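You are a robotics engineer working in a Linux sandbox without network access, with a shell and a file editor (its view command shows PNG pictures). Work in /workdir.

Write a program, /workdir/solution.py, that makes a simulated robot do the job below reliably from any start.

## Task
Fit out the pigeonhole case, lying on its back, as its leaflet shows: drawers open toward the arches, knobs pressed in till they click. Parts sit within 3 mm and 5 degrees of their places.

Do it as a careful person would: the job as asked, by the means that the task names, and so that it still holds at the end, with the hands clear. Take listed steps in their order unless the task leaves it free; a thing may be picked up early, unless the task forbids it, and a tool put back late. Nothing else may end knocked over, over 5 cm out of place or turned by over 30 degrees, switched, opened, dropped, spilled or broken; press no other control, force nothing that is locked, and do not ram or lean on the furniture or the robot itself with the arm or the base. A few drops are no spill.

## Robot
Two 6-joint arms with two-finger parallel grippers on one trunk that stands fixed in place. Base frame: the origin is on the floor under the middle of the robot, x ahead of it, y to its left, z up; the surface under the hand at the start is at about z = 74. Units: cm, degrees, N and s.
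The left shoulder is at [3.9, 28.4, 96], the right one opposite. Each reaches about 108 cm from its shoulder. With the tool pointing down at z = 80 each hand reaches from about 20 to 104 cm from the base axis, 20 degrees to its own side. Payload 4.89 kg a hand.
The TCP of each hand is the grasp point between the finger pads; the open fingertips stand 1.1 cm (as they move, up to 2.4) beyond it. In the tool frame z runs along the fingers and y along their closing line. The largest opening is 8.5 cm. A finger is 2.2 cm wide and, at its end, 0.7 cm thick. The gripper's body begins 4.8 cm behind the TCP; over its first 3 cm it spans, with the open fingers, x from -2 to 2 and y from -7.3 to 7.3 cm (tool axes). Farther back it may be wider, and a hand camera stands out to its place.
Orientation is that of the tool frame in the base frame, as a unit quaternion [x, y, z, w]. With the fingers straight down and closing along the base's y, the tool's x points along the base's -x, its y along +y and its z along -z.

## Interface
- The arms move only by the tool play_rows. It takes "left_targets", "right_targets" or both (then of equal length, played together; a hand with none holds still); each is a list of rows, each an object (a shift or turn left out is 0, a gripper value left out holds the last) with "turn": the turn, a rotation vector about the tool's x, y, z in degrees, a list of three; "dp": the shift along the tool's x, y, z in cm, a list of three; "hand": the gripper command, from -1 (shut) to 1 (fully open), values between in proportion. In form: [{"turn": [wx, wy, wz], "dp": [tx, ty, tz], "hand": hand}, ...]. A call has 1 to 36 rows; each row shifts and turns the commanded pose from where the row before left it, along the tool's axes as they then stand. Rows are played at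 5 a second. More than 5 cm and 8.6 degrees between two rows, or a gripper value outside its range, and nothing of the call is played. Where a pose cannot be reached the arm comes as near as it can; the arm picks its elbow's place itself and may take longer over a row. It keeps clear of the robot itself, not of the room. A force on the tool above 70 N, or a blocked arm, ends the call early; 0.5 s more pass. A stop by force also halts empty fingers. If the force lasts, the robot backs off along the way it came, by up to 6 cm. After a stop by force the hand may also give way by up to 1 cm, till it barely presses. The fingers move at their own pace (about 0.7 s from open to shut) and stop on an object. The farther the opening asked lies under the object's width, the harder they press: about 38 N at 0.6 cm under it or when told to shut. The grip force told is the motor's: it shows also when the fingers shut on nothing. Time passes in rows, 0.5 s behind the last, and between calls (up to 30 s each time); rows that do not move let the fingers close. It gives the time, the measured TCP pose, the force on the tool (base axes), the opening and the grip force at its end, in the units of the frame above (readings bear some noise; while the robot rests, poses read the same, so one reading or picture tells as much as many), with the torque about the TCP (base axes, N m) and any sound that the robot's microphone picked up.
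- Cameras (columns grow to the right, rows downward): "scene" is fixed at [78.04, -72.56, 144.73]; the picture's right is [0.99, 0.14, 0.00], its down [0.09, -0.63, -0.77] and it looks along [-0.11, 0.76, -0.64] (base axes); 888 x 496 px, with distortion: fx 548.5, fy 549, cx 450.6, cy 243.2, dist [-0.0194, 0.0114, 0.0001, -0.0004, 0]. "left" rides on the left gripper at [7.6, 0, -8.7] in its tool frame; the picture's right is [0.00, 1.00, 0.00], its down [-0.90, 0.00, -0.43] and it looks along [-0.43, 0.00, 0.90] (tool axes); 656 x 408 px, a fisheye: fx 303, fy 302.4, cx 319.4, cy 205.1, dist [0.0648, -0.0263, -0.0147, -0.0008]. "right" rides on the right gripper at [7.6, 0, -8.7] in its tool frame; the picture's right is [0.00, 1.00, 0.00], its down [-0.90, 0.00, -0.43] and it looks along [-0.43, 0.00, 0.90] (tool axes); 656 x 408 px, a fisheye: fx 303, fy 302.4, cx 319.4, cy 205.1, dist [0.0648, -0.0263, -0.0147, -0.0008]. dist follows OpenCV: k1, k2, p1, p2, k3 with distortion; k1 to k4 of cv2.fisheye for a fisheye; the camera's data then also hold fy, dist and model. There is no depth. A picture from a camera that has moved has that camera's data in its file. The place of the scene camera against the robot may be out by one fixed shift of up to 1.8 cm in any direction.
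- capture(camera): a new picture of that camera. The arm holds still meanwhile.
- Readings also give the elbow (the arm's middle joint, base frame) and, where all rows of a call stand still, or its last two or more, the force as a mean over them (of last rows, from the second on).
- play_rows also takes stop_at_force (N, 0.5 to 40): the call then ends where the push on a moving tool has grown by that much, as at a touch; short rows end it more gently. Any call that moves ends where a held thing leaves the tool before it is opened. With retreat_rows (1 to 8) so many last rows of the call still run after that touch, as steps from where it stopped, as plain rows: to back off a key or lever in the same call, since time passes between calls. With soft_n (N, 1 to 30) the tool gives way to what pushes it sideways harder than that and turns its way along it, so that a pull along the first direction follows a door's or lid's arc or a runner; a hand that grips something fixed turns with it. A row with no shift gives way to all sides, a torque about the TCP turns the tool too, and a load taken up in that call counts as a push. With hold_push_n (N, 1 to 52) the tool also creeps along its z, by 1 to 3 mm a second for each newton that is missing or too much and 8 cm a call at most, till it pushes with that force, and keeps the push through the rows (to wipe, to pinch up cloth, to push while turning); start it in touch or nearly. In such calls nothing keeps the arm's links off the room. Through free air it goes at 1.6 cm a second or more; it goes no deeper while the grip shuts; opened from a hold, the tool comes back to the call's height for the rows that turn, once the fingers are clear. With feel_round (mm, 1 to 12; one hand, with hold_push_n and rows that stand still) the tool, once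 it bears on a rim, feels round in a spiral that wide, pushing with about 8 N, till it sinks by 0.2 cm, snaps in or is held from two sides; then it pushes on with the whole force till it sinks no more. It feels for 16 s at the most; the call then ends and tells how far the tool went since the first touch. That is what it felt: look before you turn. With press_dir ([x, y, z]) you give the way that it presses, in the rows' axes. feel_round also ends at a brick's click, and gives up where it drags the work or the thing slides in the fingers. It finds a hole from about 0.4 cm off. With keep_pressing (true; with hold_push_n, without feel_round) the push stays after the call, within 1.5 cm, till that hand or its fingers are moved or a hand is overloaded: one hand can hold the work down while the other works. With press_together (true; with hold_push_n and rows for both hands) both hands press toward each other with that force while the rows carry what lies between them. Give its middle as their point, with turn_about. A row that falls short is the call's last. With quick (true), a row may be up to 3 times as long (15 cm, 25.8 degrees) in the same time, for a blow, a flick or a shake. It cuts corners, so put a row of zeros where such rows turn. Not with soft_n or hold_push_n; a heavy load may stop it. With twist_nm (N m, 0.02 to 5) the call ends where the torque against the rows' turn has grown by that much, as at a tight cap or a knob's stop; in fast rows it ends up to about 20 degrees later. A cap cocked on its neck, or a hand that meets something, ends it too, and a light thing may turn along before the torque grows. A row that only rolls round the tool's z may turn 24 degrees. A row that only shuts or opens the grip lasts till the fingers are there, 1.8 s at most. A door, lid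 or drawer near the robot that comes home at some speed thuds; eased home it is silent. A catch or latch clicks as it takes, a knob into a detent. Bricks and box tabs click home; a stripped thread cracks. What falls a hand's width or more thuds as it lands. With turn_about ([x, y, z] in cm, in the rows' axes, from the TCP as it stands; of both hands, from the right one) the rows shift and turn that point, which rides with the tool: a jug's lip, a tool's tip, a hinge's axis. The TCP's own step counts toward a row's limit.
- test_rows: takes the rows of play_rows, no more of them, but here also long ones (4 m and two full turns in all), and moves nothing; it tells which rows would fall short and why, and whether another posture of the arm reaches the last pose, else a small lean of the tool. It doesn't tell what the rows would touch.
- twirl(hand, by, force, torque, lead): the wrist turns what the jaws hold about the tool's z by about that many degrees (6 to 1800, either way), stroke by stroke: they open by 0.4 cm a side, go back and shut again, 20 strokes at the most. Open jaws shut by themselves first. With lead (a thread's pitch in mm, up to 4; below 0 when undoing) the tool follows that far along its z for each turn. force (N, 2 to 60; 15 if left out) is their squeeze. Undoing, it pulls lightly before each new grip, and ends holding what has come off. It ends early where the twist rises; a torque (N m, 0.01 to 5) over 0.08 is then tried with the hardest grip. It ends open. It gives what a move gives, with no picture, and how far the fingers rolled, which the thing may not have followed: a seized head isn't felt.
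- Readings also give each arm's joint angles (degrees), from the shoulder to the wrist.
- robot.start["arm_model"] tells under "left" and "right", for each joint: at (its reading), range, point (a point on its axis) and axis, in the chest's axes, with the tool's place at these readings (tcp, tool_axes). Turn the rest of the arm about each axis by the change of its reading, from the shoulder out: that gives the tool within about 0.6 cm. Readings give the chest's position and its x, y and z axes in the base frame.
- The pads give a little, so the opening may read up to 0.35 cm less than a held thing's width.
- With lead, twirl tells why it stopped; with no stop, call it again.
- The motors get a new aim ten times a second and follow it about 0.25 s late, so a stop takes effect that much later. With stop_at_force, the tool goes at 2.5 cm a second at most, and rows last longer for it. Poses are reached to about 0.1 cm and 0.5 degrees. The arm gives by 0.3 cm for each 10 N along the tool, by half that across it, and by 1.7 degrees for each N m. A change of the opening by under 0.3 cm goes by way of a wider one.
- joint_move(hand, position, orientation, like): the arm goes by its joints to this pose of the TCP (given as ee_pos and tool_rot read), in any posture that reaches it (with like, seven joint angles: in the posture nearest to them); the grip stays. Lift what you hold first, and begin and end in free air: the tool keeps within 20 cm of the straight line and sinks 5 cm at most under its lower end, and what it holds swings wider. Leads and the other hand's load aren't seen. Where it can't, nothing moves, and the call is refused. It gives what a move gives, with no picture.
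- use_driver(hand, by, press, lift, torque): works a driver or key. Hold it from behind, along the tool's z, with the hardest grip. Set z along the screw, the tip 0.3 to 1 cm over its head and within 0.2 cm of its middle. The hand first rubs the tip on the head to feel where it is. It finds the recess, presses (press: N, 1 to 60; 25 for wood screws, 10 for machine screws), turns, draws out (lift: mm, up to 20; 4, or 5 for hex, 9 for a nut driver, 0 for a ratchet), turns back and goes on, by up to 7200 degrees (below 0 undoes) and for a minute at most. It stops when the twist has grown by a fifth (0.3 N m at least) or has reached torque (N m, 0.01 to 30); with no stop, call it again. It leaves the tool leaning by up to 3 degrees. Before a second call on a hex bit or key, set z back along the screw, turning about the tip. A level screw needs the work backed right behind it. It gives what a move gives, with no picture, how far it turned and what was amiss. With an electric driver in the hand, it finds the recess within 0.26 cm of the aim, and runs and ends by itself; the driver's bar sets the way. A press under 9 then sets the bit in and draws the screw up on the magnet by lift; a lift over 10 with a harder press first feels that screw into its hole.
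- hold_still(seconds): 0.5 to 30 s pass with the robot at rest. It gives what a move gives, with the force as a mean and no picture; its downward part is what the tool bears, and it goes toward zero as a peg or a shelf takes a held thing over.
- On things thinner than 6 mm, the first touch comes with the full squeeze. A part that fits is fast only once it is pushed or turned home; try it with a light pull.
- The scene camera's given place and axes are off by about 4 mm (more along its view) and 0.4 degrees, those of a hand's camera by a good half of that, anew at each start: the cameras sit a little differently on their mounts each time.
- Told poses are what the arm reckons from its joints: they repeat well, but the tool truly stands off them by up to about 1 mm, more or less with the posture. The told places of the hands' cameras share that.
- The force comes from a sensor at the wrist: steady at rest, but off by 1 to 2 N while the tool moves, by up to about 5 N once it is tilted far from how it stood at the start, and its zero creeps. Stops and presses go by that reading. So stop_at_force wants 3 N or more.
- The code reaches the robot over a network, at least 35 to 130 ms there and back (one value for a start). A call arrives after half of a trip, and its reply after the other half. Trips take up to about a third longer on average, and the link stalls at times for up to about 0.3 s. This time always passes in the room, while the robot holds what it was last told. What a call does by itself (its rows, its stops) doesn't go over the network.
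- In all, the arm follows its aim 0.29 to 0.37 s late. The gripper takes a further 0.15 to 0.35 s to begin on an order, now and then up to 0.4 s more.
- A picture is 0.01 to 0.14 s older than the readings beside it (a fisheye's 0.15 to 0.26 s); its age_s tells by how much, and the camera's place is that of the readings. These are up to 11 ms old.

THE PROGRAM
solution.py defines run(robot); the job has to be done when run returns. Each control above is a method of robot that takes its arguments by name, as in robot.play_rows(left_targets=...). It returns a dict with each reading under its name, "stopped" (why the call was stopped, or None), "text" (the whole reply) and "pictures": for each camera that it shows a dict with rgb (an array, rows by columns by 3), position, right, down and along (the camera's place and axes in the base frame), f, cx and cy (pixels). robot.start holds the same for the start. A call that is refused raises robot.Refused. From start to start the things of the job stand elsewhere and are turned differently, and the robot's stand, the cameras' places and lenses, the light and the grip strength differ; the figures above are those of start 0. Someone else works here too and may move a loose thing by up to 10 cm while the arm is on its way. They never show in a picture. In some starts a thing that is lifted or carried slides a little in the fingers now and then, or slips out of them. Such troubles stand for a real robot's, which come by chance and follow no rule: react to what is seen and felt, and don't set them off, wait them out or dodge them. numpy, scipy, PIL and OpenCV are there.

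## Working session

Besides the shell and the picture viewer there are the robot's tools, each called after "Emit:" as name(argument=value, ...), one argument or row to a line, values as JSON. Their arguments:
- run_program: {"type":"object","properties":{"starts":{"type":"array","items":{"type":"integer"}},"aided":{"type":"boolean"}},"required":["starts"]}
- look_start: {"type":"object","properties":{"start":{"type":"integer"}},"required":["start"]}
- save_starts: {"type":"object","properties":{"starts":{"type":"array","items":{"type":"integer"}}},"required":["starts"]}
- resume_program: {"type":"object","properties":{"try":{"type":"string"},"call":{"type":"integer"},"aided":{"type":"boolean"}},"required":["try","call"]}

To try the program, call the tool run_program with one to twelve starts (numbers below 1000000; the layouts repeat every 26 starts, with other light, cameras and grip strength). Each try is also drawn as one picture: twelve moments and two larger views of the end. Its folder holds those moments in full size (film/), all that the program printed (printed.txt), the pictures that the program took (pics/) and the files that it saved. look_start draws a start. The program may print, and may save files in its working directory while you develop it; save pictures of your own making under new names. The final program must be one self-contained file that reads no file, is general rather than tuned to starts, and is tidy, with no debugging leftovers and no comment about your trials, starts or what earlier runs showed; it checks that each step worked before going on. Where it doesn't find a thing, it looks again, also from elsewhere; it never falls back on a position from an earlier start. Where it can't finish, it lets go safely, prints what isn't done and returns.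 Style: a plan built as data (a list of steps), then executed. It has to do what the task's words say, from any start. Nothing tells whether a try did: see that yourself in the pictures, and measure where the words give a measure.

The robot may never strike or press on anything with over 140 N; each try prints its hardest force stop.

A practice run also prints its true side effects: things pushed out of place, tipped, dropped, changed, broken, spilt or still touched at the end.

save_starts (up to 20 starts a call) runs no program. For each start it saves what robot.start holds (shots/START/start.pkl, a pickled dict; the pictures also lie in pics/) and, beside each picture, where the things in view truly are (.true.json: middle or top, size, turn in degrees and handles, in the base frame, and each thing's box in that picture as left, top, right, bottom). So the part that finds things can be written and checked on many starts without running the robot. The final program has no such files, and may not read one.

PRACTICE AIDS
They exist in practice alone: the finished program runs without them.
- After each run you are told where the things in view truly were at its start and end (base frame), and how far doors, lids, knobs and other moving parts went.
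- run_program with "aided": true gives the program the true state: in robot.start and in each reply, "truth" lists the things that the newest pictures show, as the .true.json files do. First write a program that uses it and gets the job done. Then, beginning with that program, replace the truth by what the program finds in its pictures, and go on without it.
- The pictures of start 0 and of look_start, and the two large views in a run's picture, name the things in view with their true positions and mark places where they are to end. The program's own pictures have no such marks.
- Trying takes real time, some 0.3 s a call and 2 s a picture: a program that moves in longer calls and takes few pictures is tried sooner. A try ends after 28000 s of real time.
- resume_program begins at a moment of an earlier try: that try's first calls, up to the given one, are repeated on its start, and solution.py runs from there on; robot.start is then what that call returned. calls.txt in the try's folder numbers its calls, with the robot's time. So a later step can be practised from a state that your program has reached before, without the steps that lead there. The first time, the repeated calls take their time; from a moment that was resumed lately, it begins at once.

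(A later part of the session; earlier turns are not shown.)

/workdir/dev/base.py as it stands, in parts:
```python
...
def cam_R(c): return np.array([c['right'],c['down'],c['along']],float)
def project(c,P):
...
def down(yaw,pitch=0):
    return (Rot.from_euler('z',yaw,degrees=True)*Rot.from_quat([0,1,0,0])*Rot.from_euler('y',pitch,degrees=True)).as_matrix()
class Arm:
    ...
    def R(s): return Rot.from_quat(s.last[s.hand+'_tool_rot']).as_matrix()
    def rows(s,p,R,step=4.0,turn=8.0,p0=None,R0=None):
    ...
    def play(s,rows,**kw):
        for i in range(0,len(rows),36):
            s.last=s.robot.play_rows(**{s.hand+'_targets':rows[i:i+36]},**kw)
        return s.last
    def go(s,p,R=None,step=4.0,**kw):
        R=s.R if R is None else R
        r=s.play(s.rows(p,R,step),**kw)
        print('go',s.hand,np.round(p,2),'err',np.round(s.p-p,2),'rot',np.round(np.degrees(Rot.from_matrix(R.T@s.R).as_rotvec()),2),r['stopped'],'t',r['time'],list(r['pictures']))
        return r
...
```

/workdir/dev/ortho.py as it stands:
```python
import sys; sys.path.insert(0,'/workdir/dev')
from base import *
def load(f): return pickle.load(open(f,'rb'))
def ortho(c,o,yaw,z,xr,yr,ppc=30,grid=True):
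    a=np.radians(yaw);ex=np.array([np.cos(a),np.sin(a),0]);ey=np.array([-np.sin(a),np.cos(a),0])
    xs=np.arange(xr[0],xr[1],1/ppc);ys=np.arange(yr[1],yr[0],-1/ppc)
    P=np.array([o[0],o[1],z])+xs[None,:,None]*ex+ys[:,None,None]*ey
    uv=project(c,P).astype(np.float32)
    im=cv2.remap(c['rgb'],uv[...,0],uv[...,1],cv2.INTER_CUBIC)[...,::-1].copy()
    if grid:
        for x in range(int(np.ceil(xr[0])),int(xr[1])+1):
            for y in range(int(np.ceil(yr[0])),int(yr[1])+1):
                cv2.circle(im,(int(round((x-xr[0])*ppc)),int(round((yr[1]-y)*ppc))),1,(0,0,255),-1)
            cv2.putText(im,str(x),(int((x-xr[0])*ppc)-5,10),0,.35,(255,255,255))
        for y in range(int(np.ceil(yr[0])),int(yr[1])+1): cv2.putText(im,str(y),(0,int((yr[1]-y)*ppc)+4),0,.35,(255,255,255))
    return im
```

View /workdir/pics/a.png

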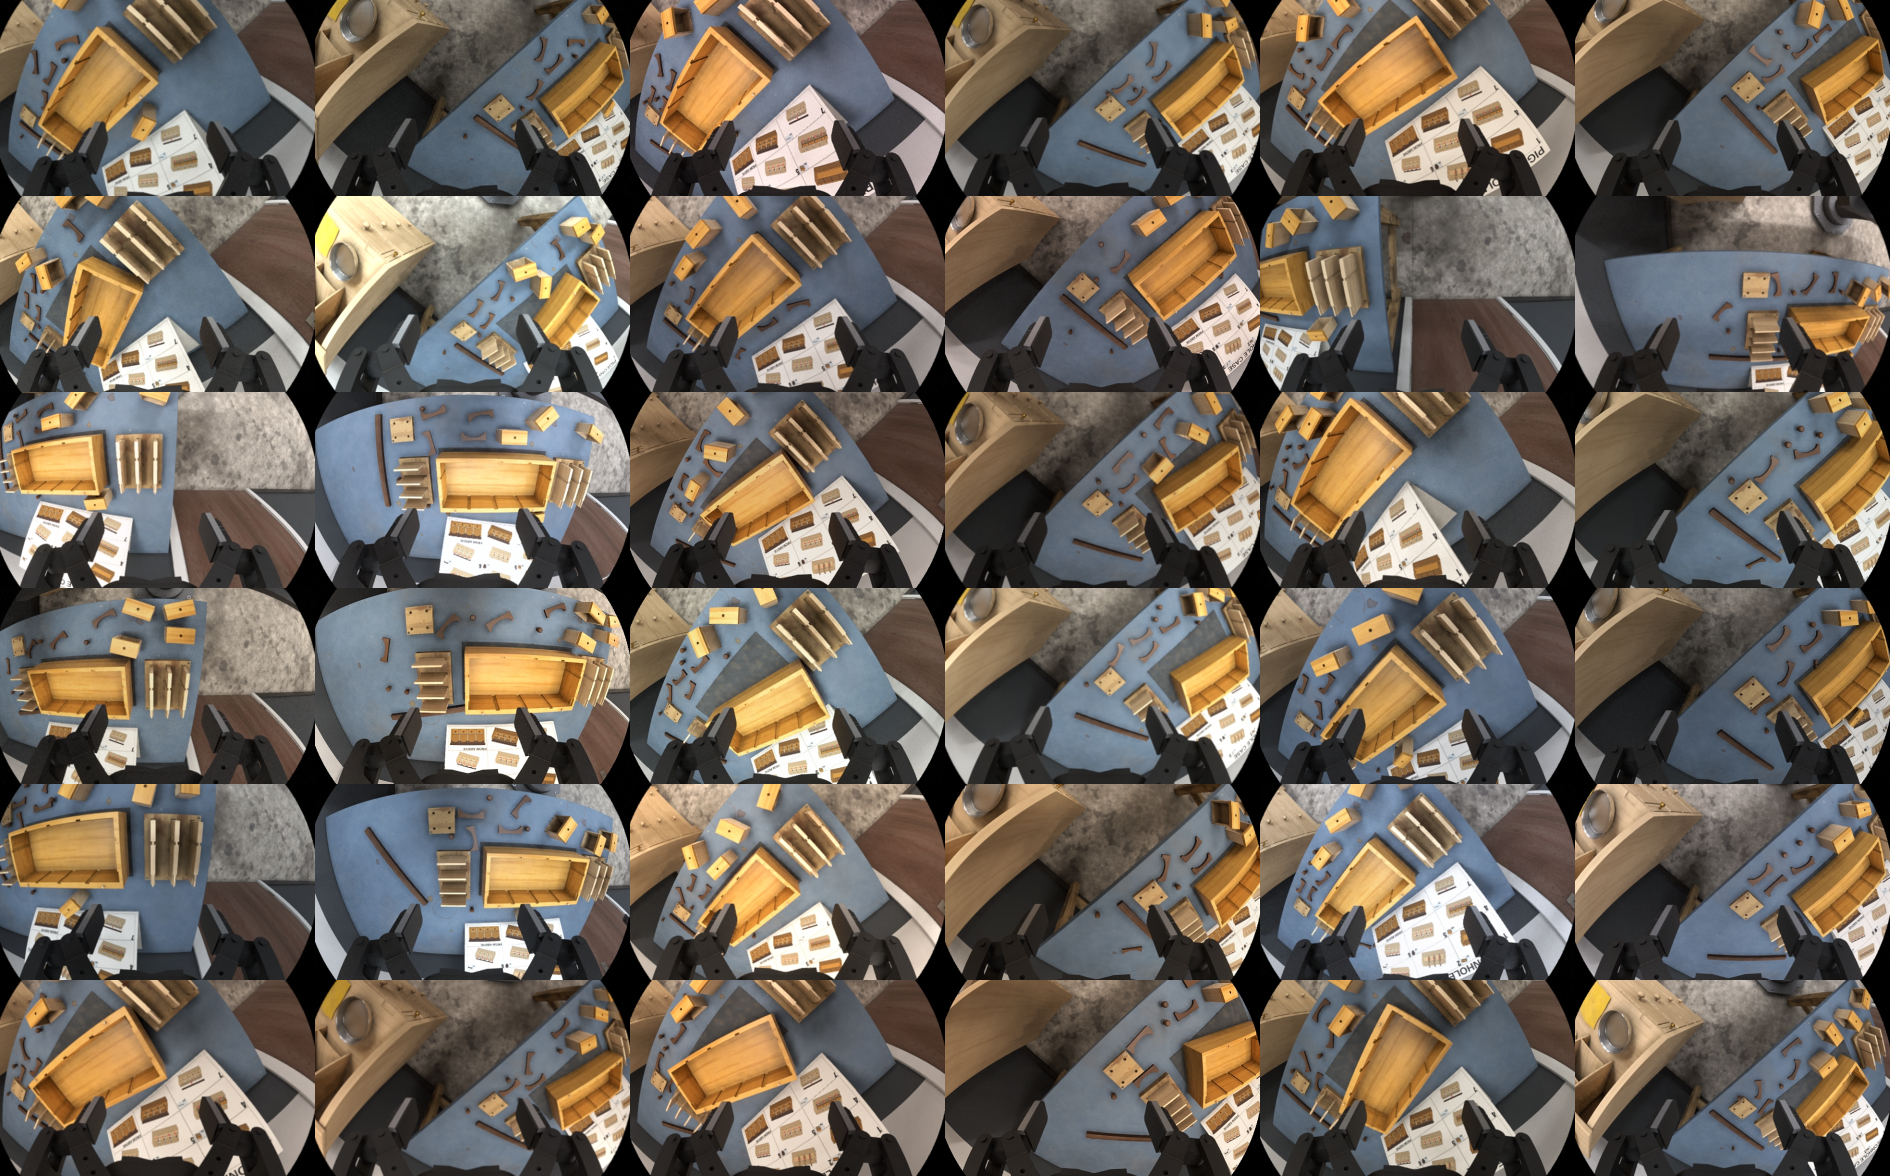

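```bash
cd /workdir; python3 -c "
import sys,glob; sys.path.insert(0,'dev')
from ortho import *
np.set_printoptions(precision=3,suppress=True,linewidth=200)
for f in ['c0','c1','c2','c3','c6','c7','c8','d0','d2','c11','c13','c14','w0','v0','k0','r0','r1','r2','r3']:
    c=load(f'runs/005_start0/{f}.pkl');R=c['R'];p=c['tcp']
    print(f,p,R.T@(c['position']-p),R.T@c['along'],R.T@c['right'],c['age_s'])
print(c['truth'][:1] if c['truth'] else None)
for i in [0,1,6]:
    d=pickle.load(open(f'shots/{i}/start.pkl','rb'))
    for h in ['left','right']:
        m=d['arm_model'][h]
        P=np.array(m['point']);A=np.array(m['axis']);T=np.eye(4);T[:3,:3]=np.array(m['tool_axes']).T;T[:3,3]=m['tcp']
        # move to zero config
        M=np.eye(4);out=[]
        for k in range(7):
            out.append((M[:3,:3]@P[k]+M[:3,3],M[:3,:3]@A[k]))
            if k==2: continue
            E=np.eye(4);E[:3,:3]=Rot.from_rotvec(-A[k]*np.radians(m['at'][k])).as_matrix();E[:3,3]=P[k]-E[:3,:3]@P[k];M=M@E
        if i<2:
          for o in out: print(i,h,*o)
        print((M@T)[:3].ravel())
"
```

```text
c0 [64.9  12.95 99.98] [ 7.57   0.002 -8.61 ] [-0.429  0.     0.904] [0.003 1.    0.001] 0.171
c1 [67.69 15.73 96.05] [ 7.591  0.024 -8.602] [-0.429  0.002  0.903] [ 0.002  1.    -0.002] 0.169
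c2 [67.03 26.34 87.5 ] [ 7.585  0.015 -8.573] [-0.429  0.002  0.903] [ 0.002  1.    -0.001] 0.181
c3 [79.74 13.65 87.52] [ 7.567 -0.002 -8.626] [-0.429  0.     0.903] [ 0.001  1.    -0.   ] 0.176
c6 [64.88 12.89 95.96] [ 7.57   0.046 -8.56 ] [-0.43   0.002  0.903] [ 0.002  1.    -0.001] 0.175
c7 [59.97 17.88 96.02] [ 7.519  0.027 -8.598] [-0.432  0.001  0.902] [-0.     1.    -0.002] 0.173
c8 [57.16 26.29 87.53] [ 7.516 -0.002 -8.624] [-0.43   0.003  0.903] [ 0.002  1.    -0.002] 0.196
d0 [46.48 36.88 86.46] [ 7.568 -0.028 -8.561] [-0.433  0.002  0.901] [ 0.002  1.    -0.001] 0.175
d2 [51.81 38.75 86.48] [ 7.581  0.021 -8.606] [-0.429  0.002  0.903] [ 0.002  1.    -0.001] 0.191
c11 [69.83  7.99 95.96] [ 7.589 -0.04  -8.562] [-0.43   0.     0.903] [0.004 1.    0.002] 0.198
c13 [64.86 12.93 99.91] [ 7.562 -0.055 -8.634] [-0.429  0.     0.903] [0.004 1.    0.001] 0.175
c14 [64.88 12.88 99.95] [ 7.546 -0.005 -8.58 ] [-0.431 -0.001  0.902] [0.001 1.    0.001] 0.195
w0 [44.98  9.48 86.56] [ 7.576 -0.023 -8.56 ] [-0.428 -0.     0.904] [0.001 1.    0.001] 0.195
v0 [ 66.07 -15.72  79.04] [ 7.62 -0.1  -8.66] [-0.428  0.001  0.904] [0.002 1.    0.   ] 0.26
k0 [56.01 -8.98 78.44] [ 7.594 -0.092 -8.698] [-0.427 -0.     0.904] [0.002 1.    0.001] 0.249
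r0 [ 84.11 -26.06  80.02] [ 7.733 -0.016 -8.727] [-0.431  0.001  0.902] [0.003 1.    0.   ] 0.256
r1 [ 86.05 -29.06  78.98] [ 7.575 -0.108 -8.676] [-0.43   0.001  0.903] [0.002 1.    0.   ] 0.262
r2 [ 85.95 -28.97  79.04] [ 7.523 -0.124 -8.662] [-0.427 -0.002  0.904] [0.001 1.    0.002] 0.261
r3 [ 78.01 -26.06  79.03] [ 7.6    0.109 -8.684] [-0.431  0.002  0.902] [ 0.003  1.    -0.001] 0.259
[{'name': 'pigeonhole case', 'centre': [64.9, 12.9, 79.2], 'size': [34.0, 16.8, 9.8], 'yaw': -45.0, 'tilt': 0, 'foot_top_z': [74.3, 84.1]}]
0 left [ 6. 42.  0.] [ 0.  0. -1.]
0 left [ 6.004 28.198  0.   ] [0. 1. 0.]
0 left [ 6.004 28.198 -0.   ] [0. 0. 0.]
0 left [ 5.997 41.304 42.495] [ 0.  1. -0.]
0 left [ 5.996 41.3   81.696] [-0. -1.  0.]
0 left [ 6.001 28.601 81.696] [ 1. -0.  0.]
0 left [15.999 18.609 81.703] [ 0.  1. -0.]
[-1.     0.    -0.    15.993  0.    -0.    -1.     4.399 -0.    -1.     0.    81.701]
0 right [  6. -42.   0.] [0. 0. 1.]
0 right [  6.005 -28.202   0.   ] [0. 1. 0.]
0 right [  6.005 -28.202   0.   ] [0. 0. 0.]
0 right [  6.001 -41.303  42.501] [0. 1. 0.]
0 right [  5.998 -41.295  81.694] [-0. -1. -0.]
0 right [  6.006 -28.601  81.694] [-1.  0. -0.]
0 right [ 16.007 -18.596  81.696] [0. 1. 0.]
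[-1.     0.     0.    16.004  0.     0.     1.    -4.396  0.     1.     0.    81.699]
1 left [ 6. 42.  0.] [ 0.  0. -1.]
1 left [ 6.    28.196  0.   ] [0. 1. 0.]
1 left [ 6.    28.196  0.   ] [0. 0. 0.]
1 left [ 5.996 41.301 42.501] [0. 1. 0.]
1 left [ 6.002 41.299 81.708] [-0. -1. -0.]
1 left [ 5.996 28.6   81.708] [ 1. -0.  0.]
1 left [16.003 18.599 81.711] [0. 1. 0.]
[-1.     0.    -0.    15.997  0.     0.    -1.     4.399 -0.    -1.    -0.    81.706]
1 right [  6. -42.   0.] [0. 0. 1.]
1 right [  6.005 -28.202   0.   ] [-0.  1.  0.]
1 right [  6.005 -28.202   0.   ] [0. 0. 0.]
1 right [  6.002 -41.297  42.494] [-0.  1.  0.]
1 right [  6.003 -41.305  81.7  ] [ 0. -1.  0.]
1 right [  6.002 -28.601  81.7  ] [-1. -0.  0.]
1 right [ 15.993 -18.599  81.696] [-0.  1.  0.]
[-1.     0.    -0.    15.999 -0.    -0.     1.    -4.399  0.     1.     0.    81.698]
[-1.    -0.    -0.    16.005  0.     0.    -1.     4.385  0.    -1.    -0.    81.691]
[-1.     0.    -0.    16.    -0.    -0.     1.    -4.402  0.     1.     0.    81.695]
```

```bash
cd /workdir; cat > dev/m1.py <<'E'
import sys; sys.path.insert(0,'/workdir/dev')
from ortho import *
from scipy.optimize import least_squares
np.set_printoptions(precision=3,suppress=True,linewidth=200)
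names=[f'c{i}' for i in range(15)]
cs=[load(f'runs/005_start0/{f}.pkl') for f in names]
MP=np.array([7.57,0,-8.6]);MR=np.array([[0,1,0],[-.9029,0,-.4299],[-.4299,0,.9029]])
def cam(c,m,mode,extra=None):
    if mode=='cam': R=cam_R(c);p=np.array(c['position'])
    elif mode=='tcp': R=MR@c['R'].T;p=c['tcp']+c['R']@MP
    elif mode=='mix': R=cam_R(c);Rt=R.T@MR;p=c['tcp']+Rt@MP
    d=dict(c);d['position']=p+R.T@m[:3];R2=Rot.from_rotvec(np.radians(m[3:6])).as_matrix()@R
    if len(m)>6: d['f']=c['f']*(1+m[6]/100);d['fy']=c['fy']*(1+m[6]/100)
    if extra is not None: d['position']=d['position']+extra
    d['right'],d['down'],d['along']=R2
    return d
def pts(q):
    x,y,yaw,z,A,B,a,b=q[:8]
    P=[];N=[]
    for s in(-1,1):
        for t in np.linspace(-.95,.95,50):
            P.append([t*17,s*B]);N.append([0,s])
            if min(abs(t*15.5-g) for g in(-8.2,0,8.2))>1: P.append([t*15.5,s*b]);N.append([0,-s])
        for t in np.linspace(-.9,.9,25):
            P.append([s*A,t*8.4]);N.append([s,0])
            if -6.5<t*7<4 and abs(t*7+2.9)>.8: P.append([s*a,t*7]);N.append([-s,0])
    R=Rot.from_euler('z',yaw,degrees=True).as_matrix()
    P=np.c_[P,np.zeros(len(P))]@R.T+[x,y,z];N=np.c_[N,np.zeros(len(P))]@R.T
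    return P,N
def measure(c,P,N,rad):
    T=np.cross(N,[0,0,1]);u=project(c,P);t=project(c,P+.01*T)-u;t/=np.linalg.norm(t,axis=1,keepdims=True)
    n=t[:,::-1]*[1,-1];n*=np.sign(((project(c,P+.01*N)-u)*n).sum(1))[:,None]
    s=np.arange(-rad-1,rad+1.01,.25)
    g=cv2.GaussianBlur(c['rgb'][...,0].astype(np.float32),(0,0),.6)
    pr=0
    for k in(-2,-1,0,1,2):
        uv=(u[:,None]+s[None,:,None]*n[:,None]+k*t[:,None]).astype(np.float32)
        pr=pr+cv2.remap(g,uv[...,0],uv[...,1],cv2.INTER_CUBIC)/5
    G=-(pr[:,8:]-pr[:,:-8]);s=s[4:-4];i=G.argmax(1).clip(1,len(s)-2);r=np.arange(len(i))
    off=s[i]+.25*.5*((G[r,i-1]-G[r,i+1])/(G[r,i-1]-2*G[r,i]+G[r,i+1]-1e-9)).clip(-2,2)
    ok=(G[r,i]>10)&(u[:,0]>30)&(u[:,0]<620)&(u[:,1]>5)&(u[:,1]<238)&(abs(off)<rad-.3)
    return ok,u+off[:,None]*n,n
for mode in['cam','tcp','mix','camf']:
    x=np.array([64.9,12.9,-45,83.4,17,8.4,15.8,7.2,0,0,0,0,0,0.]+([0] if mode=='camf' else []))
    mode=mode[:3]
    for rad in(10,6,3,2):
        P,N=pts(x);M=[measure(cam(c,x[8:],mode),P,N,rad) for c in cs]
        def res(x,sep=False):
            P,_=pts(x);r=[((project(cam(c,x[8:],mode),P[ok])-u[ok])*n[ok]).sum(1) for c,(ok,u,n) in zip(cs,M)]
            return r if sep else np.concatenate(r)
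        x=least_squares(res,x,loss='soft_l1',f_scale=.3).x
    r=res(x);print(mode,x,len(r),np.median(abs(r)),np.array([np.median(abs(k)) for k in res(x,True)]))
    if len(x)==14 and mode=='cam': np.save('dev/cal0.npy',x)
    ex=[]
    for c,(ok,u,n) in zip(cs,M):
        P,_=pts(x)
        ex.append(least_squares(lambda e:np.r_[((project(cam(c,x[8:],mode,e),P[ok])-u[ok])*n[ok]).sum(1),e],np.zeros(3),loss='soft_l1',f_scale=.3).x)
    print(np.array(ex).T*10)
E
python3 dev/m1.py
```

```text
cam [ 64.803  12.797 -45.061  79.55   17.116   8.461  16.029   7.274   0.024  -1.35    3.425   0.294  -0.061  -0.255] 1533 0.26594934400452913 [0.252 0.475 0.352 0.236 0.196 0.284 0.272 0.235 0.25  0.543 0.309 0.13  0.572 0.59  0.155]
[[ -0.353   0.194  -0.146  -0.515   0.521   0.051   0.142  -0.51  -12.209  -0.222  -0.247  -0.069 -11.411  -0.09    0.042]
 [  0.415  -0.422   0.327   0.247  -0.622  -0.246   0.169   0.133  11.37    0.577   0.557   0.05   11.629  -0.565  -0.126]
 [  0.277  -0.798  -0.156   0.901  -1.319   0.366   0.237  -0.794  -1.268  -0.335  -0.151   0.221  -0.011  -0.858  -0.136]]
tcp [ 64.88   12.823 -45.137  78.255  17.065   8.44   15.978   7.265   0.039  -1.855   4.693   0.165  -0.061  -0.211] 1524 0.26368363955589647 [0.3   0.379 0.226 0.557 0.398 0.302 0.29  0.234 0.434 0.398 0.156 0.178 0.467 0.206 0.15 ]
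[[-0.102 -0.067  0.046 -0.771  0.614 -0.143  0.058 -0.221 -0.498  0.076 -0.074 -0.185 -0.484 -0.119  0.139]
 [ 0.368  0.013 -0.297  0.074 -0.859  0.066  0.318 -0.083  0.065  0.138  0.271 -0.033  0.788 -0.191  0.105]
 [ 0.318 -0.634  0.24   1.989 -1.742  0.042  0.109 -0.492 -0.066 -0.21  -0.213  0.089  0.486 -0.142  0.007]]
mix [ 64.842  12.813 -45.102  78.83   17.08    8.448  15.994   7.268   0.046  -1.647   4.138   0.25   -0.05   -0.277] 1535 0.2690522895176281 [0.358 0.467 0.208 0.543 0.28  0.22  0.254 0.201 0.487 0.333 0.185 0.116 0.368 0.374 0.118]
[[ -0.112   0.111  -0.111  -0.516   0.544  -0.065  -0.01   -0.277 -11.279   0.023  -0.347  -0.07  -10.1    -0.255   0.096]
 [  0.445  -0.304   0.116   0.156  -0.736  -0.02    0.303   0.153  10.664   0.235   0.498  -0.068  10.5    -0.412  -0.01 ]
 [  0.318  -0.694  -0.217   1.498  -1.604   0.109   0.029  -0.47   -0.8     0.027  -0.181   0.059  -0.11   -0.422  -0.118]]
cam [ 64.799  12.799 -45.063  79.386  17.119   8.462  16.031   7.275   0.035  -1.409   3.51    0.266  -0.035  -0.245   0.285] 1528 0.24963922212164838 [0.233 0.48  0.304 0.346 0.217 0.231 0.249 0.233 0.27  0.827 0.254 0.128 0.385 0.482 0.128]
[[ -0.482   0.107  -0.102  -0.538   0.529   0.053   0.143  -0.481  13.274  -0.271  -0.345  -0.055 -11.898  -0.114   0.12 ]
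 [  0.481  -0.389   0.226   0.289  -0.592  -0.202   0.127   0.078 -12.579   0.701   0.619   0.051  12.022  -0.471  -0.1  ]
 [  0.452  -0.64   -0.116   0.816  -1.456   0.191   0.29   -0.75   -0.206  -0.504  -0.018   0.272  -0.203  -0.677   0.118]]
```

```bash
cd /workdir; cat > dev/m2.py <<'E'
import sys; sys.path.insert(0,'/workdir/dev')
from ortho import *
d='runs/005_start0/'
o=(64.85,12.85)
a=ortho(load(d+'c1.pkl'),o,-45,83.4,(-18,18),(-9.5,9.5),50)
b=ortho(load(d+'c2.pkl'),o,-45,83.4,(-18,-6),(2,9.5),75)
c=ortho(load(d+'c9.pkl'),o,-45,83.4,(-18,-6),(-9.5,-2),75)
cv2.imwrite('pics/a.png',np.vstack([a,np.hstack([b,c])]))
E
python3 dev/m2.py
```

```text
(no output)
```

View /workdir/pics/a.png

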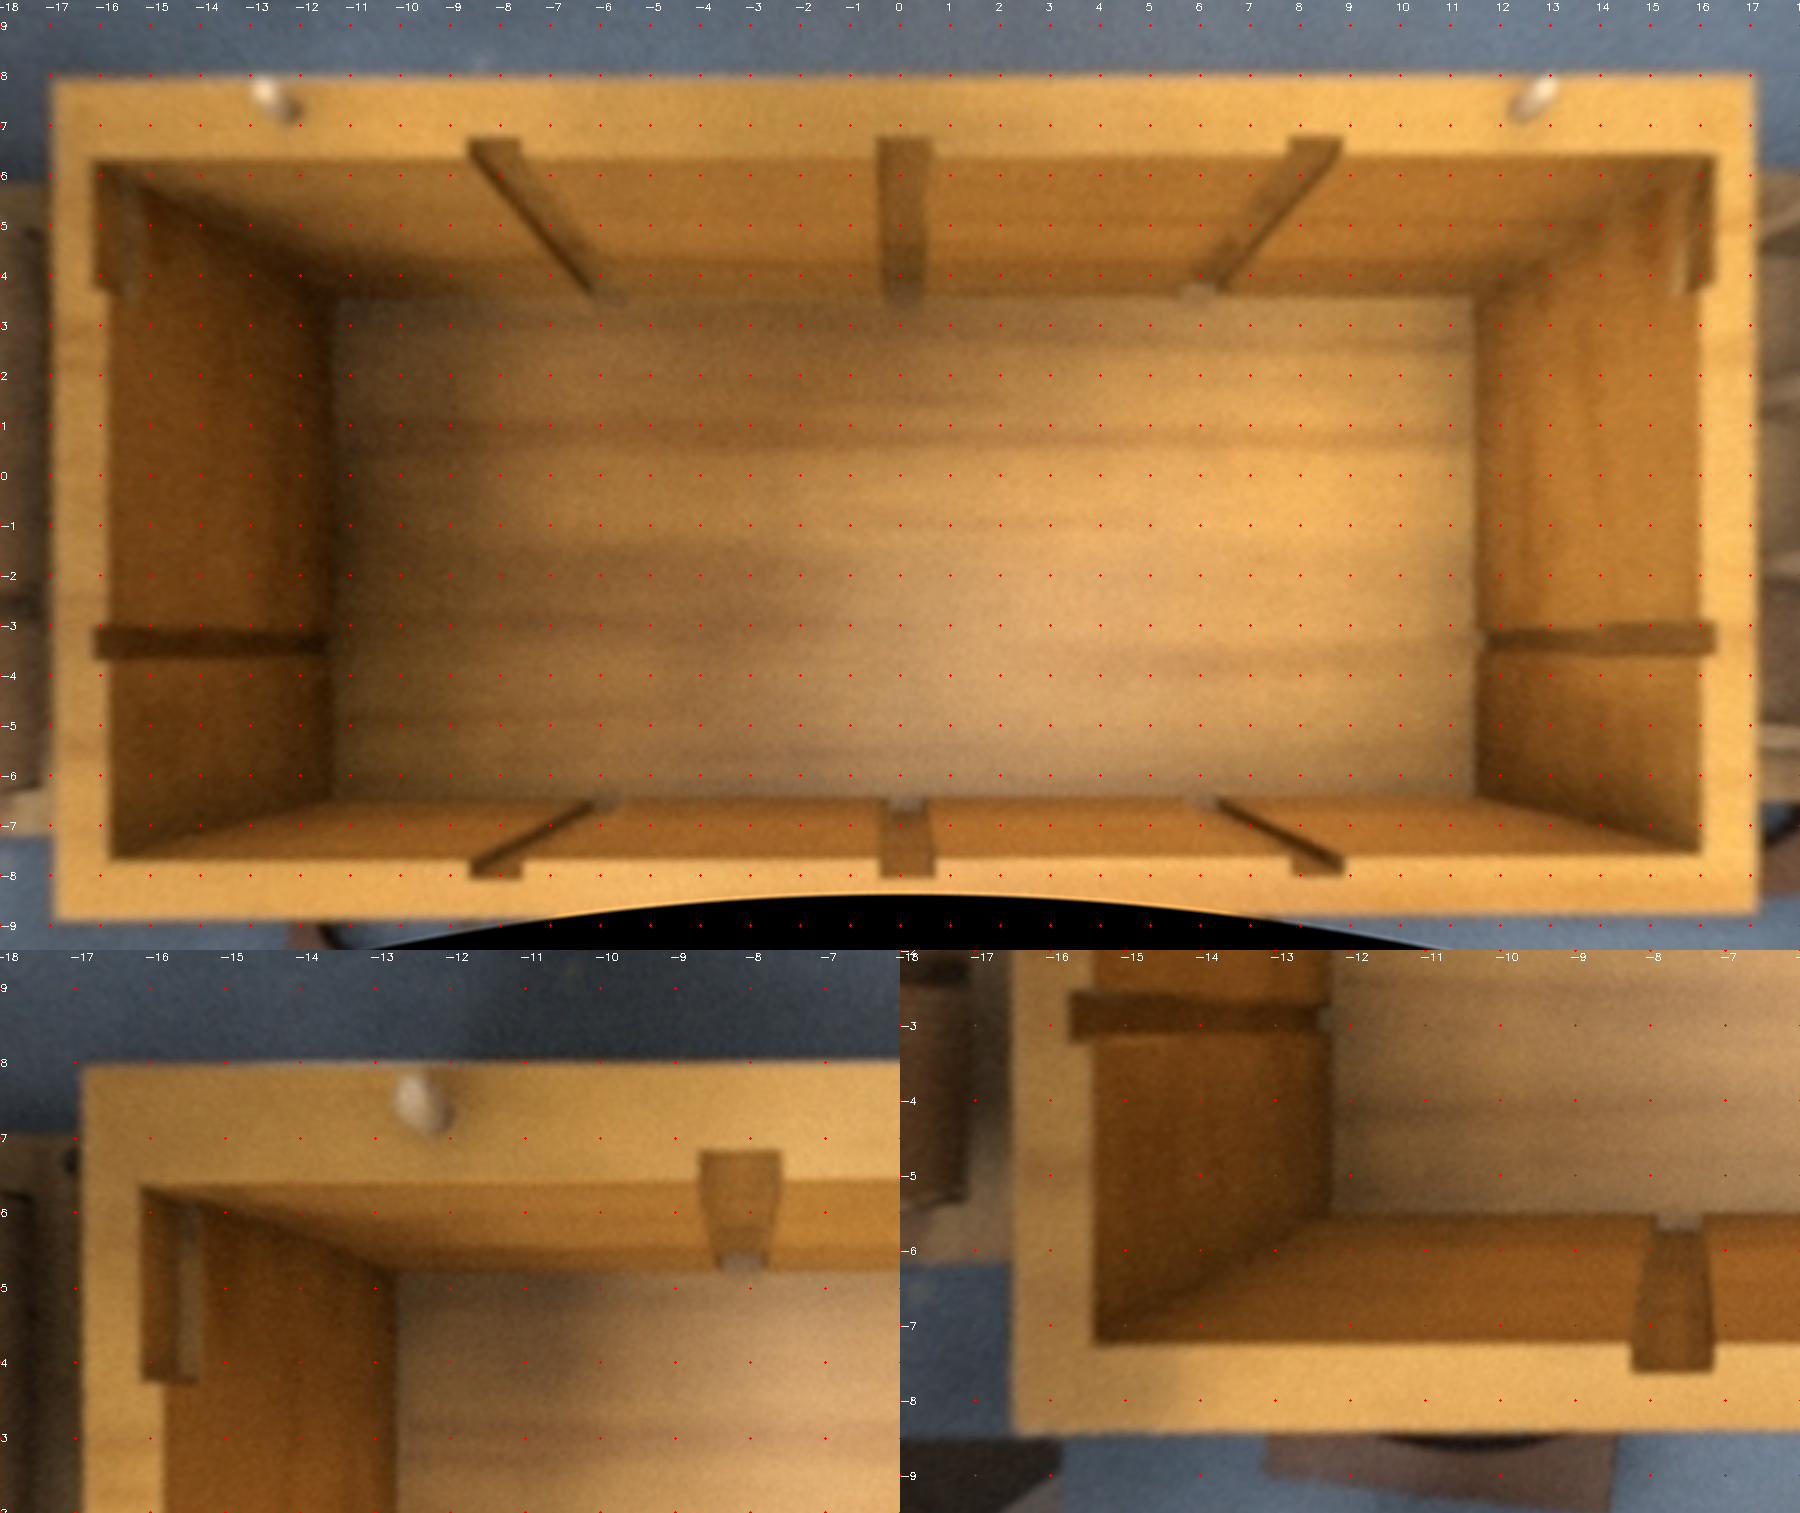

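```bash
cd /workdir; python3 - <<'E'
s=open('dev/m1.py').read()
s=s.replace("P.append([t*15.5,s*b])","P.append([t*15.5,s*b-0.2])")
s=s.replace("return r if sep else np.concatenate(r)","return r if sep else np.concatenate(r+[[(x[3]-83.4)*30]])")
s=s.replace("17,8.4,15.8,7.2,0,0,0","17,8.4,15.9,7.0,0,0.4,0")
s=s.replace("for rad in(10,6,3,2)","for rad in(8,6,3,2,2)")
open('dev/m1.py','w').write(s)
E
python3 dev/m1.py
```

```text
cam [ 64.813  12.801 -45.062  83.397  17.12    8.462  16.032   7.074   0.033   0.321  -0.04    0.264  -0.041  -0.247] 1808 0.2898603093983937 [0.268 0.485 0.209 0.235 0.247 0.305 0.254 0.37  0.26  0.505 0.474 0.128 0.507 0.376 0.156]
[[ -0.386   0.053  -0.148   0.761   0.494   0.114   0.09   -0.521  -0.887  -0.5    -0.176  -0.119 -10.38    0.271  -0.077]
 [  0.523  -0.401   0.485  -0.013  -0.634  -0.331   0.161   0.417   0.136   0.939   0.687   0.033  10.439  -0.672   0.032]
 [  0.315  -0.714  -0.553  -1.076  -1.227   0.489   0.325  -0.822  -0.498  -0.446   0.042   0.291   0.098  -0.853   0.005]]
tcp [ 64.882  12.818 -45.137  83.395  17.082   8.446  15.996   7.061   0.043   0.358   0.039   0.171  -0.054  -0.206] 1829 0.2961223040080095 [0.396 0.383 0.345 0.658 0.441 0.287 0.198 0.267 0.516 0.405 0.315 0.331 0.407 0.169 0.141]
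[[-0.143 -0.202  0.032  0.481  0.422  0.144 -0.009 -0.128 -0.669  0.103 -0.094 -0.345 -0.557  0.288 -0.086]
 [ 0.492 -0.049  0.145 -0.17  -0.675 -0.221  0.214  0.135  0.046  0.26   0.48  -0.029  0.665 -0.402  0.228]
 [ 0.404 -0.549 -0.55   0.109 -1.107  0.665  0.118 -0.561 -0.197 -0.373 -0.115  0.076  0.409 -0.199  0.112]]
mix [ 64.853  12.813 -45.101  83.397  17.094   8.453  16.009   7.066   0.046   0.325   0.007   0.248  -0.043  -0.276] 1819 0.2928549744863623 [0.473 0.454 0.277 0.769 0.318 0.238 0.203 0.258 0.594 0.271 0.332 0.184 0.319 0.306 0.132]
[[ -0.135  -0.051  -0.102   0.798   0.413   0.071  -0.067  -0.208 -11.148  -0.04   -0.313  -0.165  -9.476   0.137  -0.055]
 [  0.567  -0.3     0.309  -0.092  -0.623  -0.165   0.217   0.331  10.39    0.266   0.673  -0.068   9.736  -0.532   0.133]
 [  0.441  -0.606  -0.615  -0.491  -1.175   0.506   0.09   -0.513  -0.841  -0.134  -0.059   0.084  -0.1    -0.458  -0.01 ]]
cam [ 64.811  12.803 -45.061  83.397  17.122   8.463  16.034   7.074   0.035   0.328  -0.086   0.248  -0.036  -0.243   0.209] 1806 0.28129146937648664 [0.273 0.461 0.18  0.327 0.229 0.273 0.246 0.359 0.266 0.534 0.451 0.128 0.4   0.332 0.167]
[[ -0.46   -0.002  -0.117   0.783   0.476   0.134   0.102  -0.474  -0.91   -0.653  -0.254  -0.115 -10.708   0.243  -0.047]
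 [  0.557  -0.403   0.417   0.029  -0.577  -0.315   0.12    0.361   0.172   1.114   0.736   0.027  10.73   -0.592   0.071]
 [  0.478  -0.589  -0.513  -1.209  -1.267   0.432   0.376  -0.792  -0.543  -0.563   0.109   0.331  -0.015  -0.716   0.193]]
```

```bash
cd /workdir; cat > dev/m2.py <<'E'
import sys; sys.path.insert(0,'/workdir/dev')
from ortho import *
d='runs/005_start0/'
def fix(c,m):
    R=cam_R(c);d=dict(c);d['position']=c['position']+R.T@m[:3];d['right'],d['down'],d['along']=Rot.from_rotvec(np.radians(m[3:6])).as_matrix()@R
    return d
m=np.load('dev/cal0.npy')[8:]
g=lambda i:(255*(i/255.)**.75).astype(np.uint8)
a=np.hstack([ortho(load(d+f'r{k}.pkl'),(80,-28.3),44,75.2,(-2,6),(-3,3),56) for k in range(4)])
b=np.hstack([ortho(load(d+'v0.pkl'),(62.2,-15.7),-10,74.9,(-4.5,4.5),(-2.5,2.5),100),ortho(load(d+'k0.pkl'),(53.3,-7),0,76.3,(-2.5,2.5),(-2.5,2.5),100)])
k=cv2.resize(cv2.imread(d+'v0.png')[170:240,530:600],(500,500),interpolation=cv2.INTER_CUBIC)
b=np.hstack([b,k])[:,:1792]
c=ortho(fix(load('runs/004_start0/div2.pkl'),m),(45.3,33.6),45,82.9,(-8,8),(-6,6),56)
e=ortho(fix(load(d+'w0.pkl'),m),(40.2,9.5),38,82.5,(-4,4),(-3,3),112)
cv2.imwrite('pics/a.png',g(np.vstack([a,b,np.hstack([c,e])])))
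E
python3 dev/m2.py
```

```text
(no output)
```

View /workdir/pics/a.png

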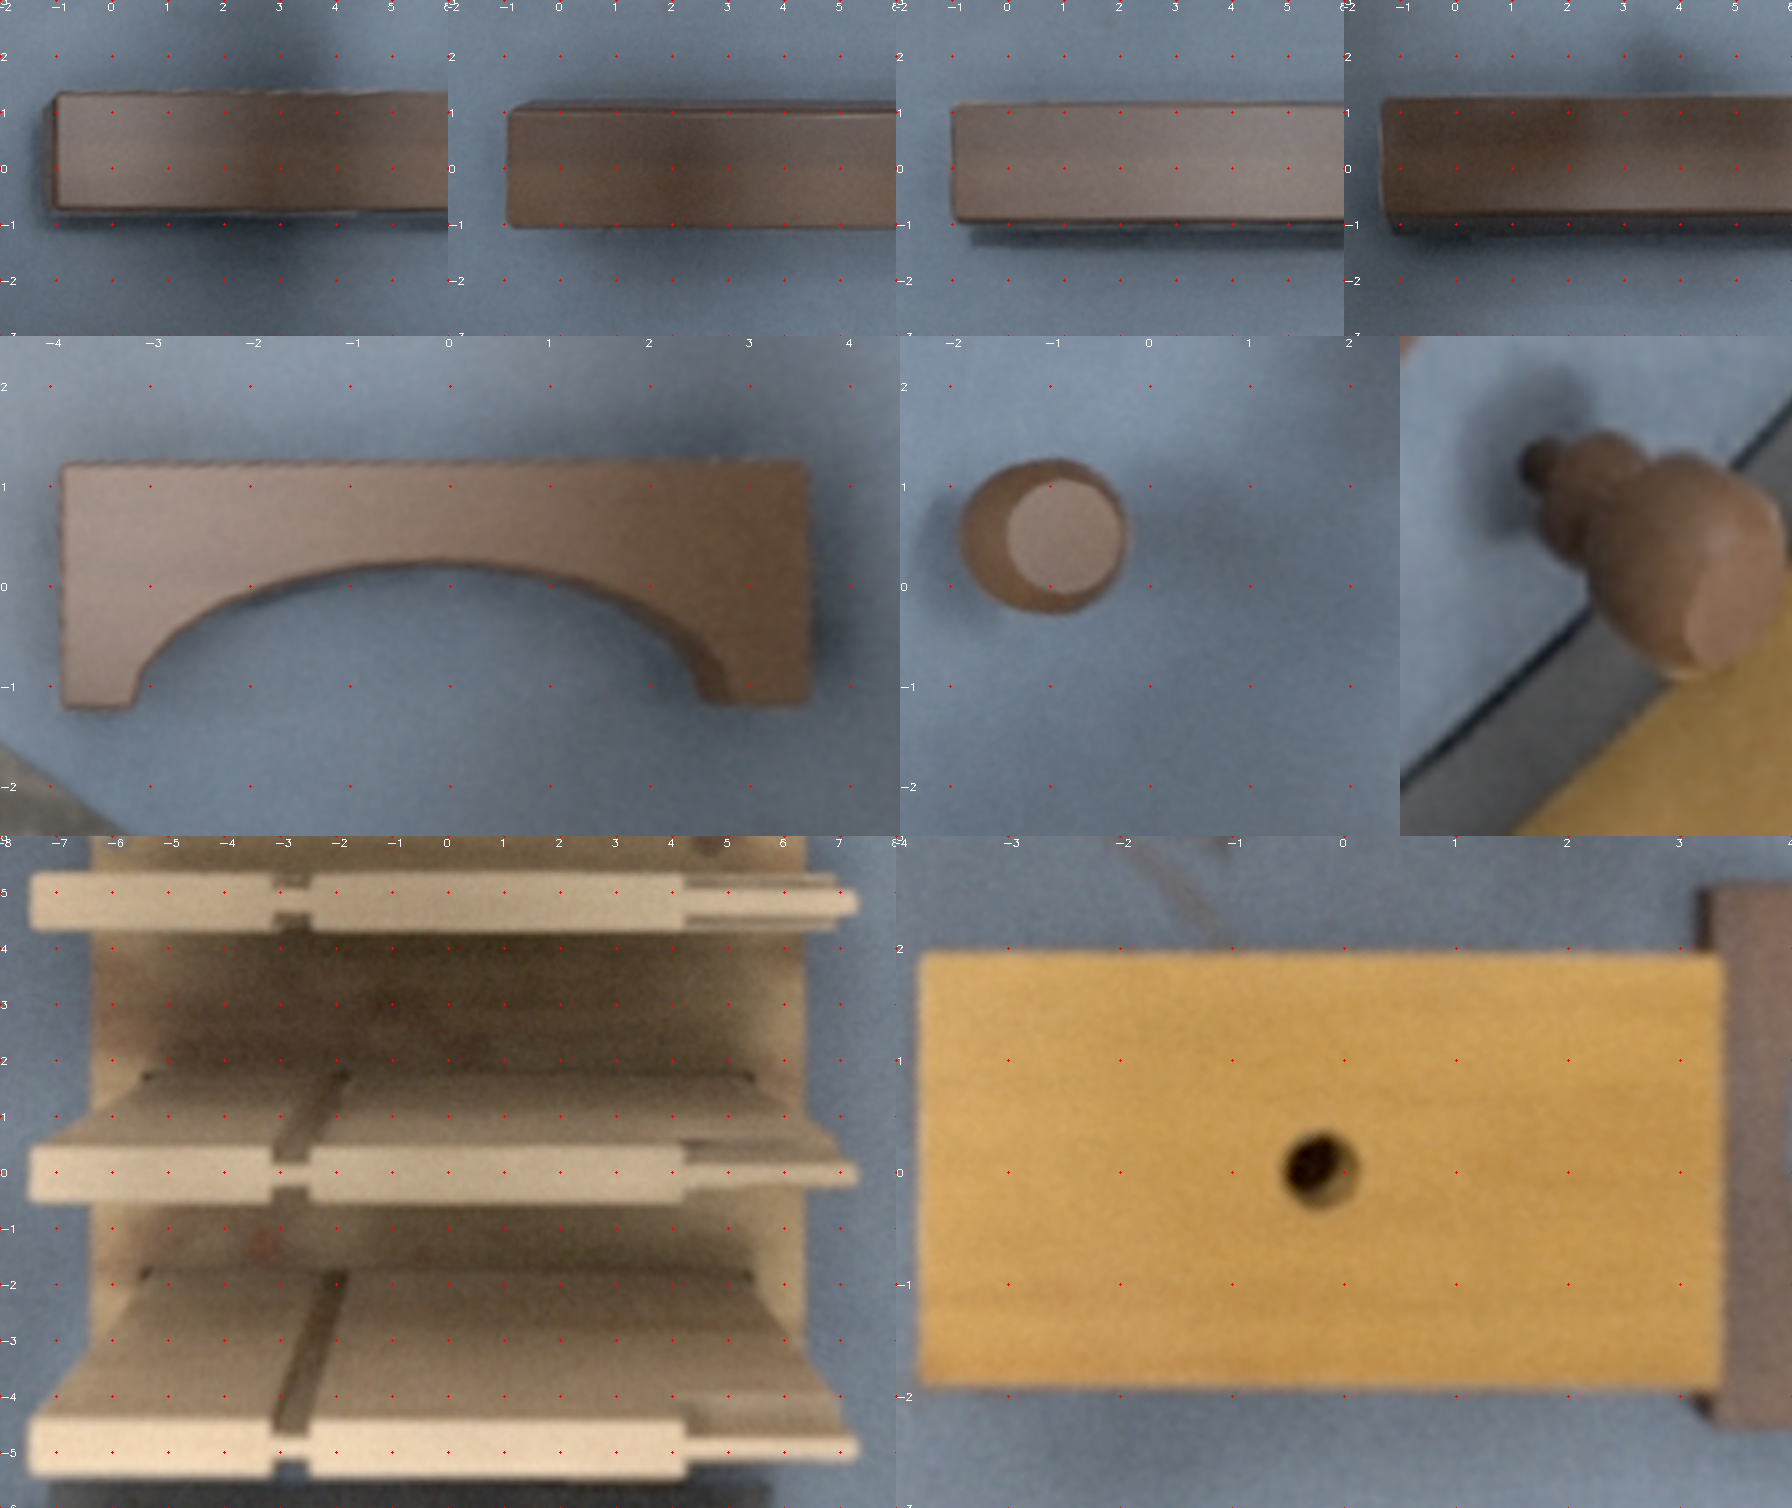

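```bash
cd /workdir; cat dev/base.py > solution.py; cat >> solution.py <<'E'
CAM=np.array([7.6,0,-8.7])
def run(robot):
    L=Arm(robot,'left');R=Arm(robot,'right')
    ex=np.array([1,-1])/2**.5;ey=np.array([1,1])/2**.5;c=np.array([64.9,12.9])
    def snap(A,name):
        A.last=robot.hold_still(seconds=0.8); A.snap(name)
    def over(A,xy,z,yaw,name,pitch=0):
        A.go([xy[0],xy[1],z],down(yaw,pitch)); snap(A,name)
    def grip(A,w):
        r=A.play([{'hand':w/4.25-1}]); print('grip',w,r[A.hand+'_grip_width'],r[A.hand+'_grasp_force'],r['time']); return r
    def touch(A,xy,z0,z1,yaw):
        A.go([xy[0],xy[1],z0],down(yaw))
        r=A.play(A.rows([xy[0],xy[1],z1],down(yaw),step=0.1),stop_at_force=4)
        print('TOUCH',A.hand,xy,A.p,r['stopped'],r[A.hand+'_ft_force'],r['time']); 
        r=A.last=robot.hold_still(seconds=0.6);print('   ',A.p,r[A.hand+'_ft_force'])
        A.go([xy[0],xy[1],z0],down(yaw))
    for A,B,park in((L,R,[50,-50,112]),(R,L,[45,50,112])):
        B.go(park,down(0))
        h=A.hand[0]
        over(A,c,100,0,h+'0')
        over(A,c+2*ey,96,45,h+'1')
        over(A,c-5*ey-8*ex,90,45,h+'2')
        over(A,c-5*ey+8*ex,90,45,h+'3')
        over(A,c-5*ey,96,45,h+'4',-25)
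        over(A,c,96,90,h+'5')
        over(A,c-7*ex,92,135,h+'6')
        over(A,c,98,45,h+'7')
        over(A,c+7*ex,92,-45,h+'8')
        over(A,c-2*ex,96,-45,h+'9',-25)
        over(A,c,100,-90,h+'10')
        over(A,c,100,-135,h+'11')
        grip(A,0)
        A.go([65,13,95],down(-45))
        touch(A,c-7.8*ey+4*ex,87,84.5,-45)
        A.go([65,13,95],down(-45))
        touch(A,c,78.6,76,-45)
        A.go([65,13,95],down(-45))
        A.go([67,-12,95],down(-45))
        touch(A,(67,-11),77.6,75,-45)
        A.go([67,-12,100],down(0))
        grip(A,8.5)
    # gripper seen from the other hand
    R.go([62,-20,104],down(0))
    Rl=down(-90,-64.5)
    L.go([62,25,112],down(-90))
    L.go(np.array([62,6,112])-Rl@CAM,Rl)
    for yaw in (0,90):
        R.go([62,-20,104],down(yaw))
        for w in ((8.5,0) if yaw==0 else (0,2,4,6,8.5)):
            grip(R,w); snap(L,f'g{yaw}_{w}'); R.last=L.last; snap(R,f'own{yaw}_{w}')
E
```

```text
(no output)
```

Emit:
run_program(
  starts=[0],
)

```text
start 0: the program ran to its end; ended at 210 s after 152 calls; force stops 0; side effects: none; picture: runs/006_start0/film.png
truly, at the start (base frame, cm): pigeonhole case middle [64.9, 12.9, 79.2], turned -45.0 degrees; grooved divider middle [41.9, 37.0, 78.6], turned -45.0 degrees; grooved divider middle [45.3, 33.6, 78.6], turned -45.0 degrees; grooved divider middle [48.7, 30.2, 78.6], turned -45.0 degrees; shelf slat middle [79.7, -9.4, 78.6], turned -45.0 degrees; stamp drawer middle [28.6, 25.4, 78.2], turned -107.0 degrees; arched valance middle [46.8, 13.8, 74.4], turned 128.0 degrees; shelf slat middle [82.8, -6.3, 78.6], turned -45.0 degrees; stamp drawer middle [40.2, 9.5, 78.2], turned 38.0 degrees; arched valance middle [62.2, -15.7, 74.4], turned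 -10.0 degrees; shelf slat middle [85.9, -3.2, 78.6], turned -45.0 degrees; stamp drawer middle [33.9, 18.2, 78.2], turned -55.0 degrees; arched valance middle [59.2, -4.2, 74.4], turned -30.0 degrees; shelf slat middle [89.0, -0.1, 78.6], turned -45.0 degrees; stamp drawer middle [49.1, 1.0, 78.2], turned 127.0 degrees; arched valance middle [74.5, -9.1, 74.4], turned 137.0 degrees
truly, at the end (base frame, cm): pigeonhole case middle [64.9, 12.9, 79.2], turned -45.0 degrees; grooved divider middle [41.9, 37.0, 78.6], turned -45.0 degrees; grooved divider middle [45.3, 33.6, 78.6], turned -45.0 degrees; grooved divider middle [48.7, 30.2, 78.6], turned -45.0 degrees; shelf slat middle [79.7, -9.4, 78.6], turned -45.0 degrees; stamp drawer middle [28.6, 25.4, 78.2], turned -107.0 degrees; arched valance middle [46.8, 13.8, 74.4], turned 128.0 degrees; shelf slat middle [82.8, -6.3, 78.6], turned -45.0 degrees; stamp drawer middle [40.2, 9.5, 78.2], turned 38.0 degrees; arched valance middle [62.2, -15.7, 74.4], turned -10.0 degrees; shelf slat middle [85.9, -3.2, 78.6], turned -45.0 degrees; stamp drawer middle [33.9, 18.2, 78.2], turned -55.0 degrees; arched valance middle [59.2, -4.2, 74.4], turned -30.0 degrees; shelf slat middle [89.0, -0.1, 78.6], turned -45.0 degrees; stamp drawer middle [49.1, 1.0, 78.2], turned 127.0 degrees; arched valance middle [74.5, -9.1, 74.4], turned 137.0 degrees
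. ] err [ 0.01  0.03 -0.03] rot [0.11 0.04 0.08] None t 129.9 []
grip 0 0.0 30.3 133.1
go right [65 13 95] err [-0.02  0.01  0.03] rot [-0.12  0.3   0.13] None t 136.2 []
go right [62.21  4.56 87.  ] err [ 0.06 -0.07  0.06] rot [ 0.11 -0.04  0.18] None t 137.5 []
TOUCH right [62.21299423  4.55613998] [62.24  4.5  85.63] stopped in row 18 (right hand): the force on the tool changed by as much as was asked; the commanded pose now lies on the row's line, as far along as the tool got [0.1, 0.3, 0.7] 141.7
    [62.24  4.5  85.63] [0.0, 0.5, 0.5]
go right [62.21  4.56 87.  ] err [ 0.02 -0.02 -0.06] rot [ 0.11 -0.04  0.18] None t 143.8 []
go right [65 13 95] err [-0.11 -0.04  0.04] rot [ 0.06 -0.15 -0.23] None t 145.4 []
go right [64.9 12.9 78.6] err [0.08 0.1  0.04] rot [-0.51 -0.04  0.28] None t 147.1 []
TOUCH right [64.9 12.9] [64.92 12.89 77.13] stopped in row 19 (right hand): the force on the tool changed by as much as was asked; the commanded pose now lies on the row's line, as far along as the tool got [-0.1, 0.4, 0.8] 151.4
    [64.91 12.89 77.13] [-0.3, 0.3, 0.7]
go right [64.9 12.9 78.6] err [ 0.02 -0.01  0.  ] rot [-0.02  0.26 -0.18] None t 153.5 []
go right [65 13 95] err [-0.09  0.09  0.01] rot [-0.04 -0.11 -0.23] None t 155.2 []
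go right [ 67 -12  95] err [-0.04 -0.08  0.03] rot [-0.15 -0.06 -0.23] None t 157.5 []
go right [ 67.  -11.   77.6] err [-0.02  0.03 -0.02] rot [0.3  0.12 0.28] None t 159.2 []
TOUCH right (67, -11) [ 67.   -10.98  76.35] stopped in row 15 (right hand): the force on the tool changed by as much as was asked; the commanded pose now lies on the row's line, as far along as the tool got [-0.1, 0.4, 1.5] 162.9
    [ 67.   -10.98  76.36] [0.1, 0.4, 0.9]
go right [ 67.  -11.   77.6] err [-0.02  0.01 -0.01] rot [-0.13 -0.32 -0.18] None t 165.0 []
go right [ 67 -12 100] err [ 0.01 -0.16 -0.05] rot [-0.11  0.23  0.11] None t 166.9 []
grip 8.5 8.47 0.0 168.9
go right [ 62 -20 104] err [-0.03 -0.05  0.  ] rot [ 0.   -0.34  0.11] None t 170.3 []
go left [ 62  25 112] err [ 0.   -0.05 -0.12] rot [0.24 0.57 0.16] None t 173.5 []
go left [ 62.    -5.12 115.11] err [0.05 0.12 0.16] rot [-0.32  0.09  0.1 ] None t 176.0 []
go right [ 62 -20 104] err [-0.02  0.   -0.02] rot [0.11 0.23 0.11] None t 176.9 []
grip 8.5 8.47 0.0 177.8
grip 0 0.0 30.6 182.8
go right [ 62 -20 104] err [ 0.02  0.04 -0.03] rot [ 0.    0.16 -0.49] None t 188.9 []
grip 0 0.0 30.4 189.8
grip 2 2.0 0.0 194.1
grip 4 4.0 0.0 198.4
grip 6 5.99 0.1 202.8
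grip 8.5 8.47 0.0 207.1
```

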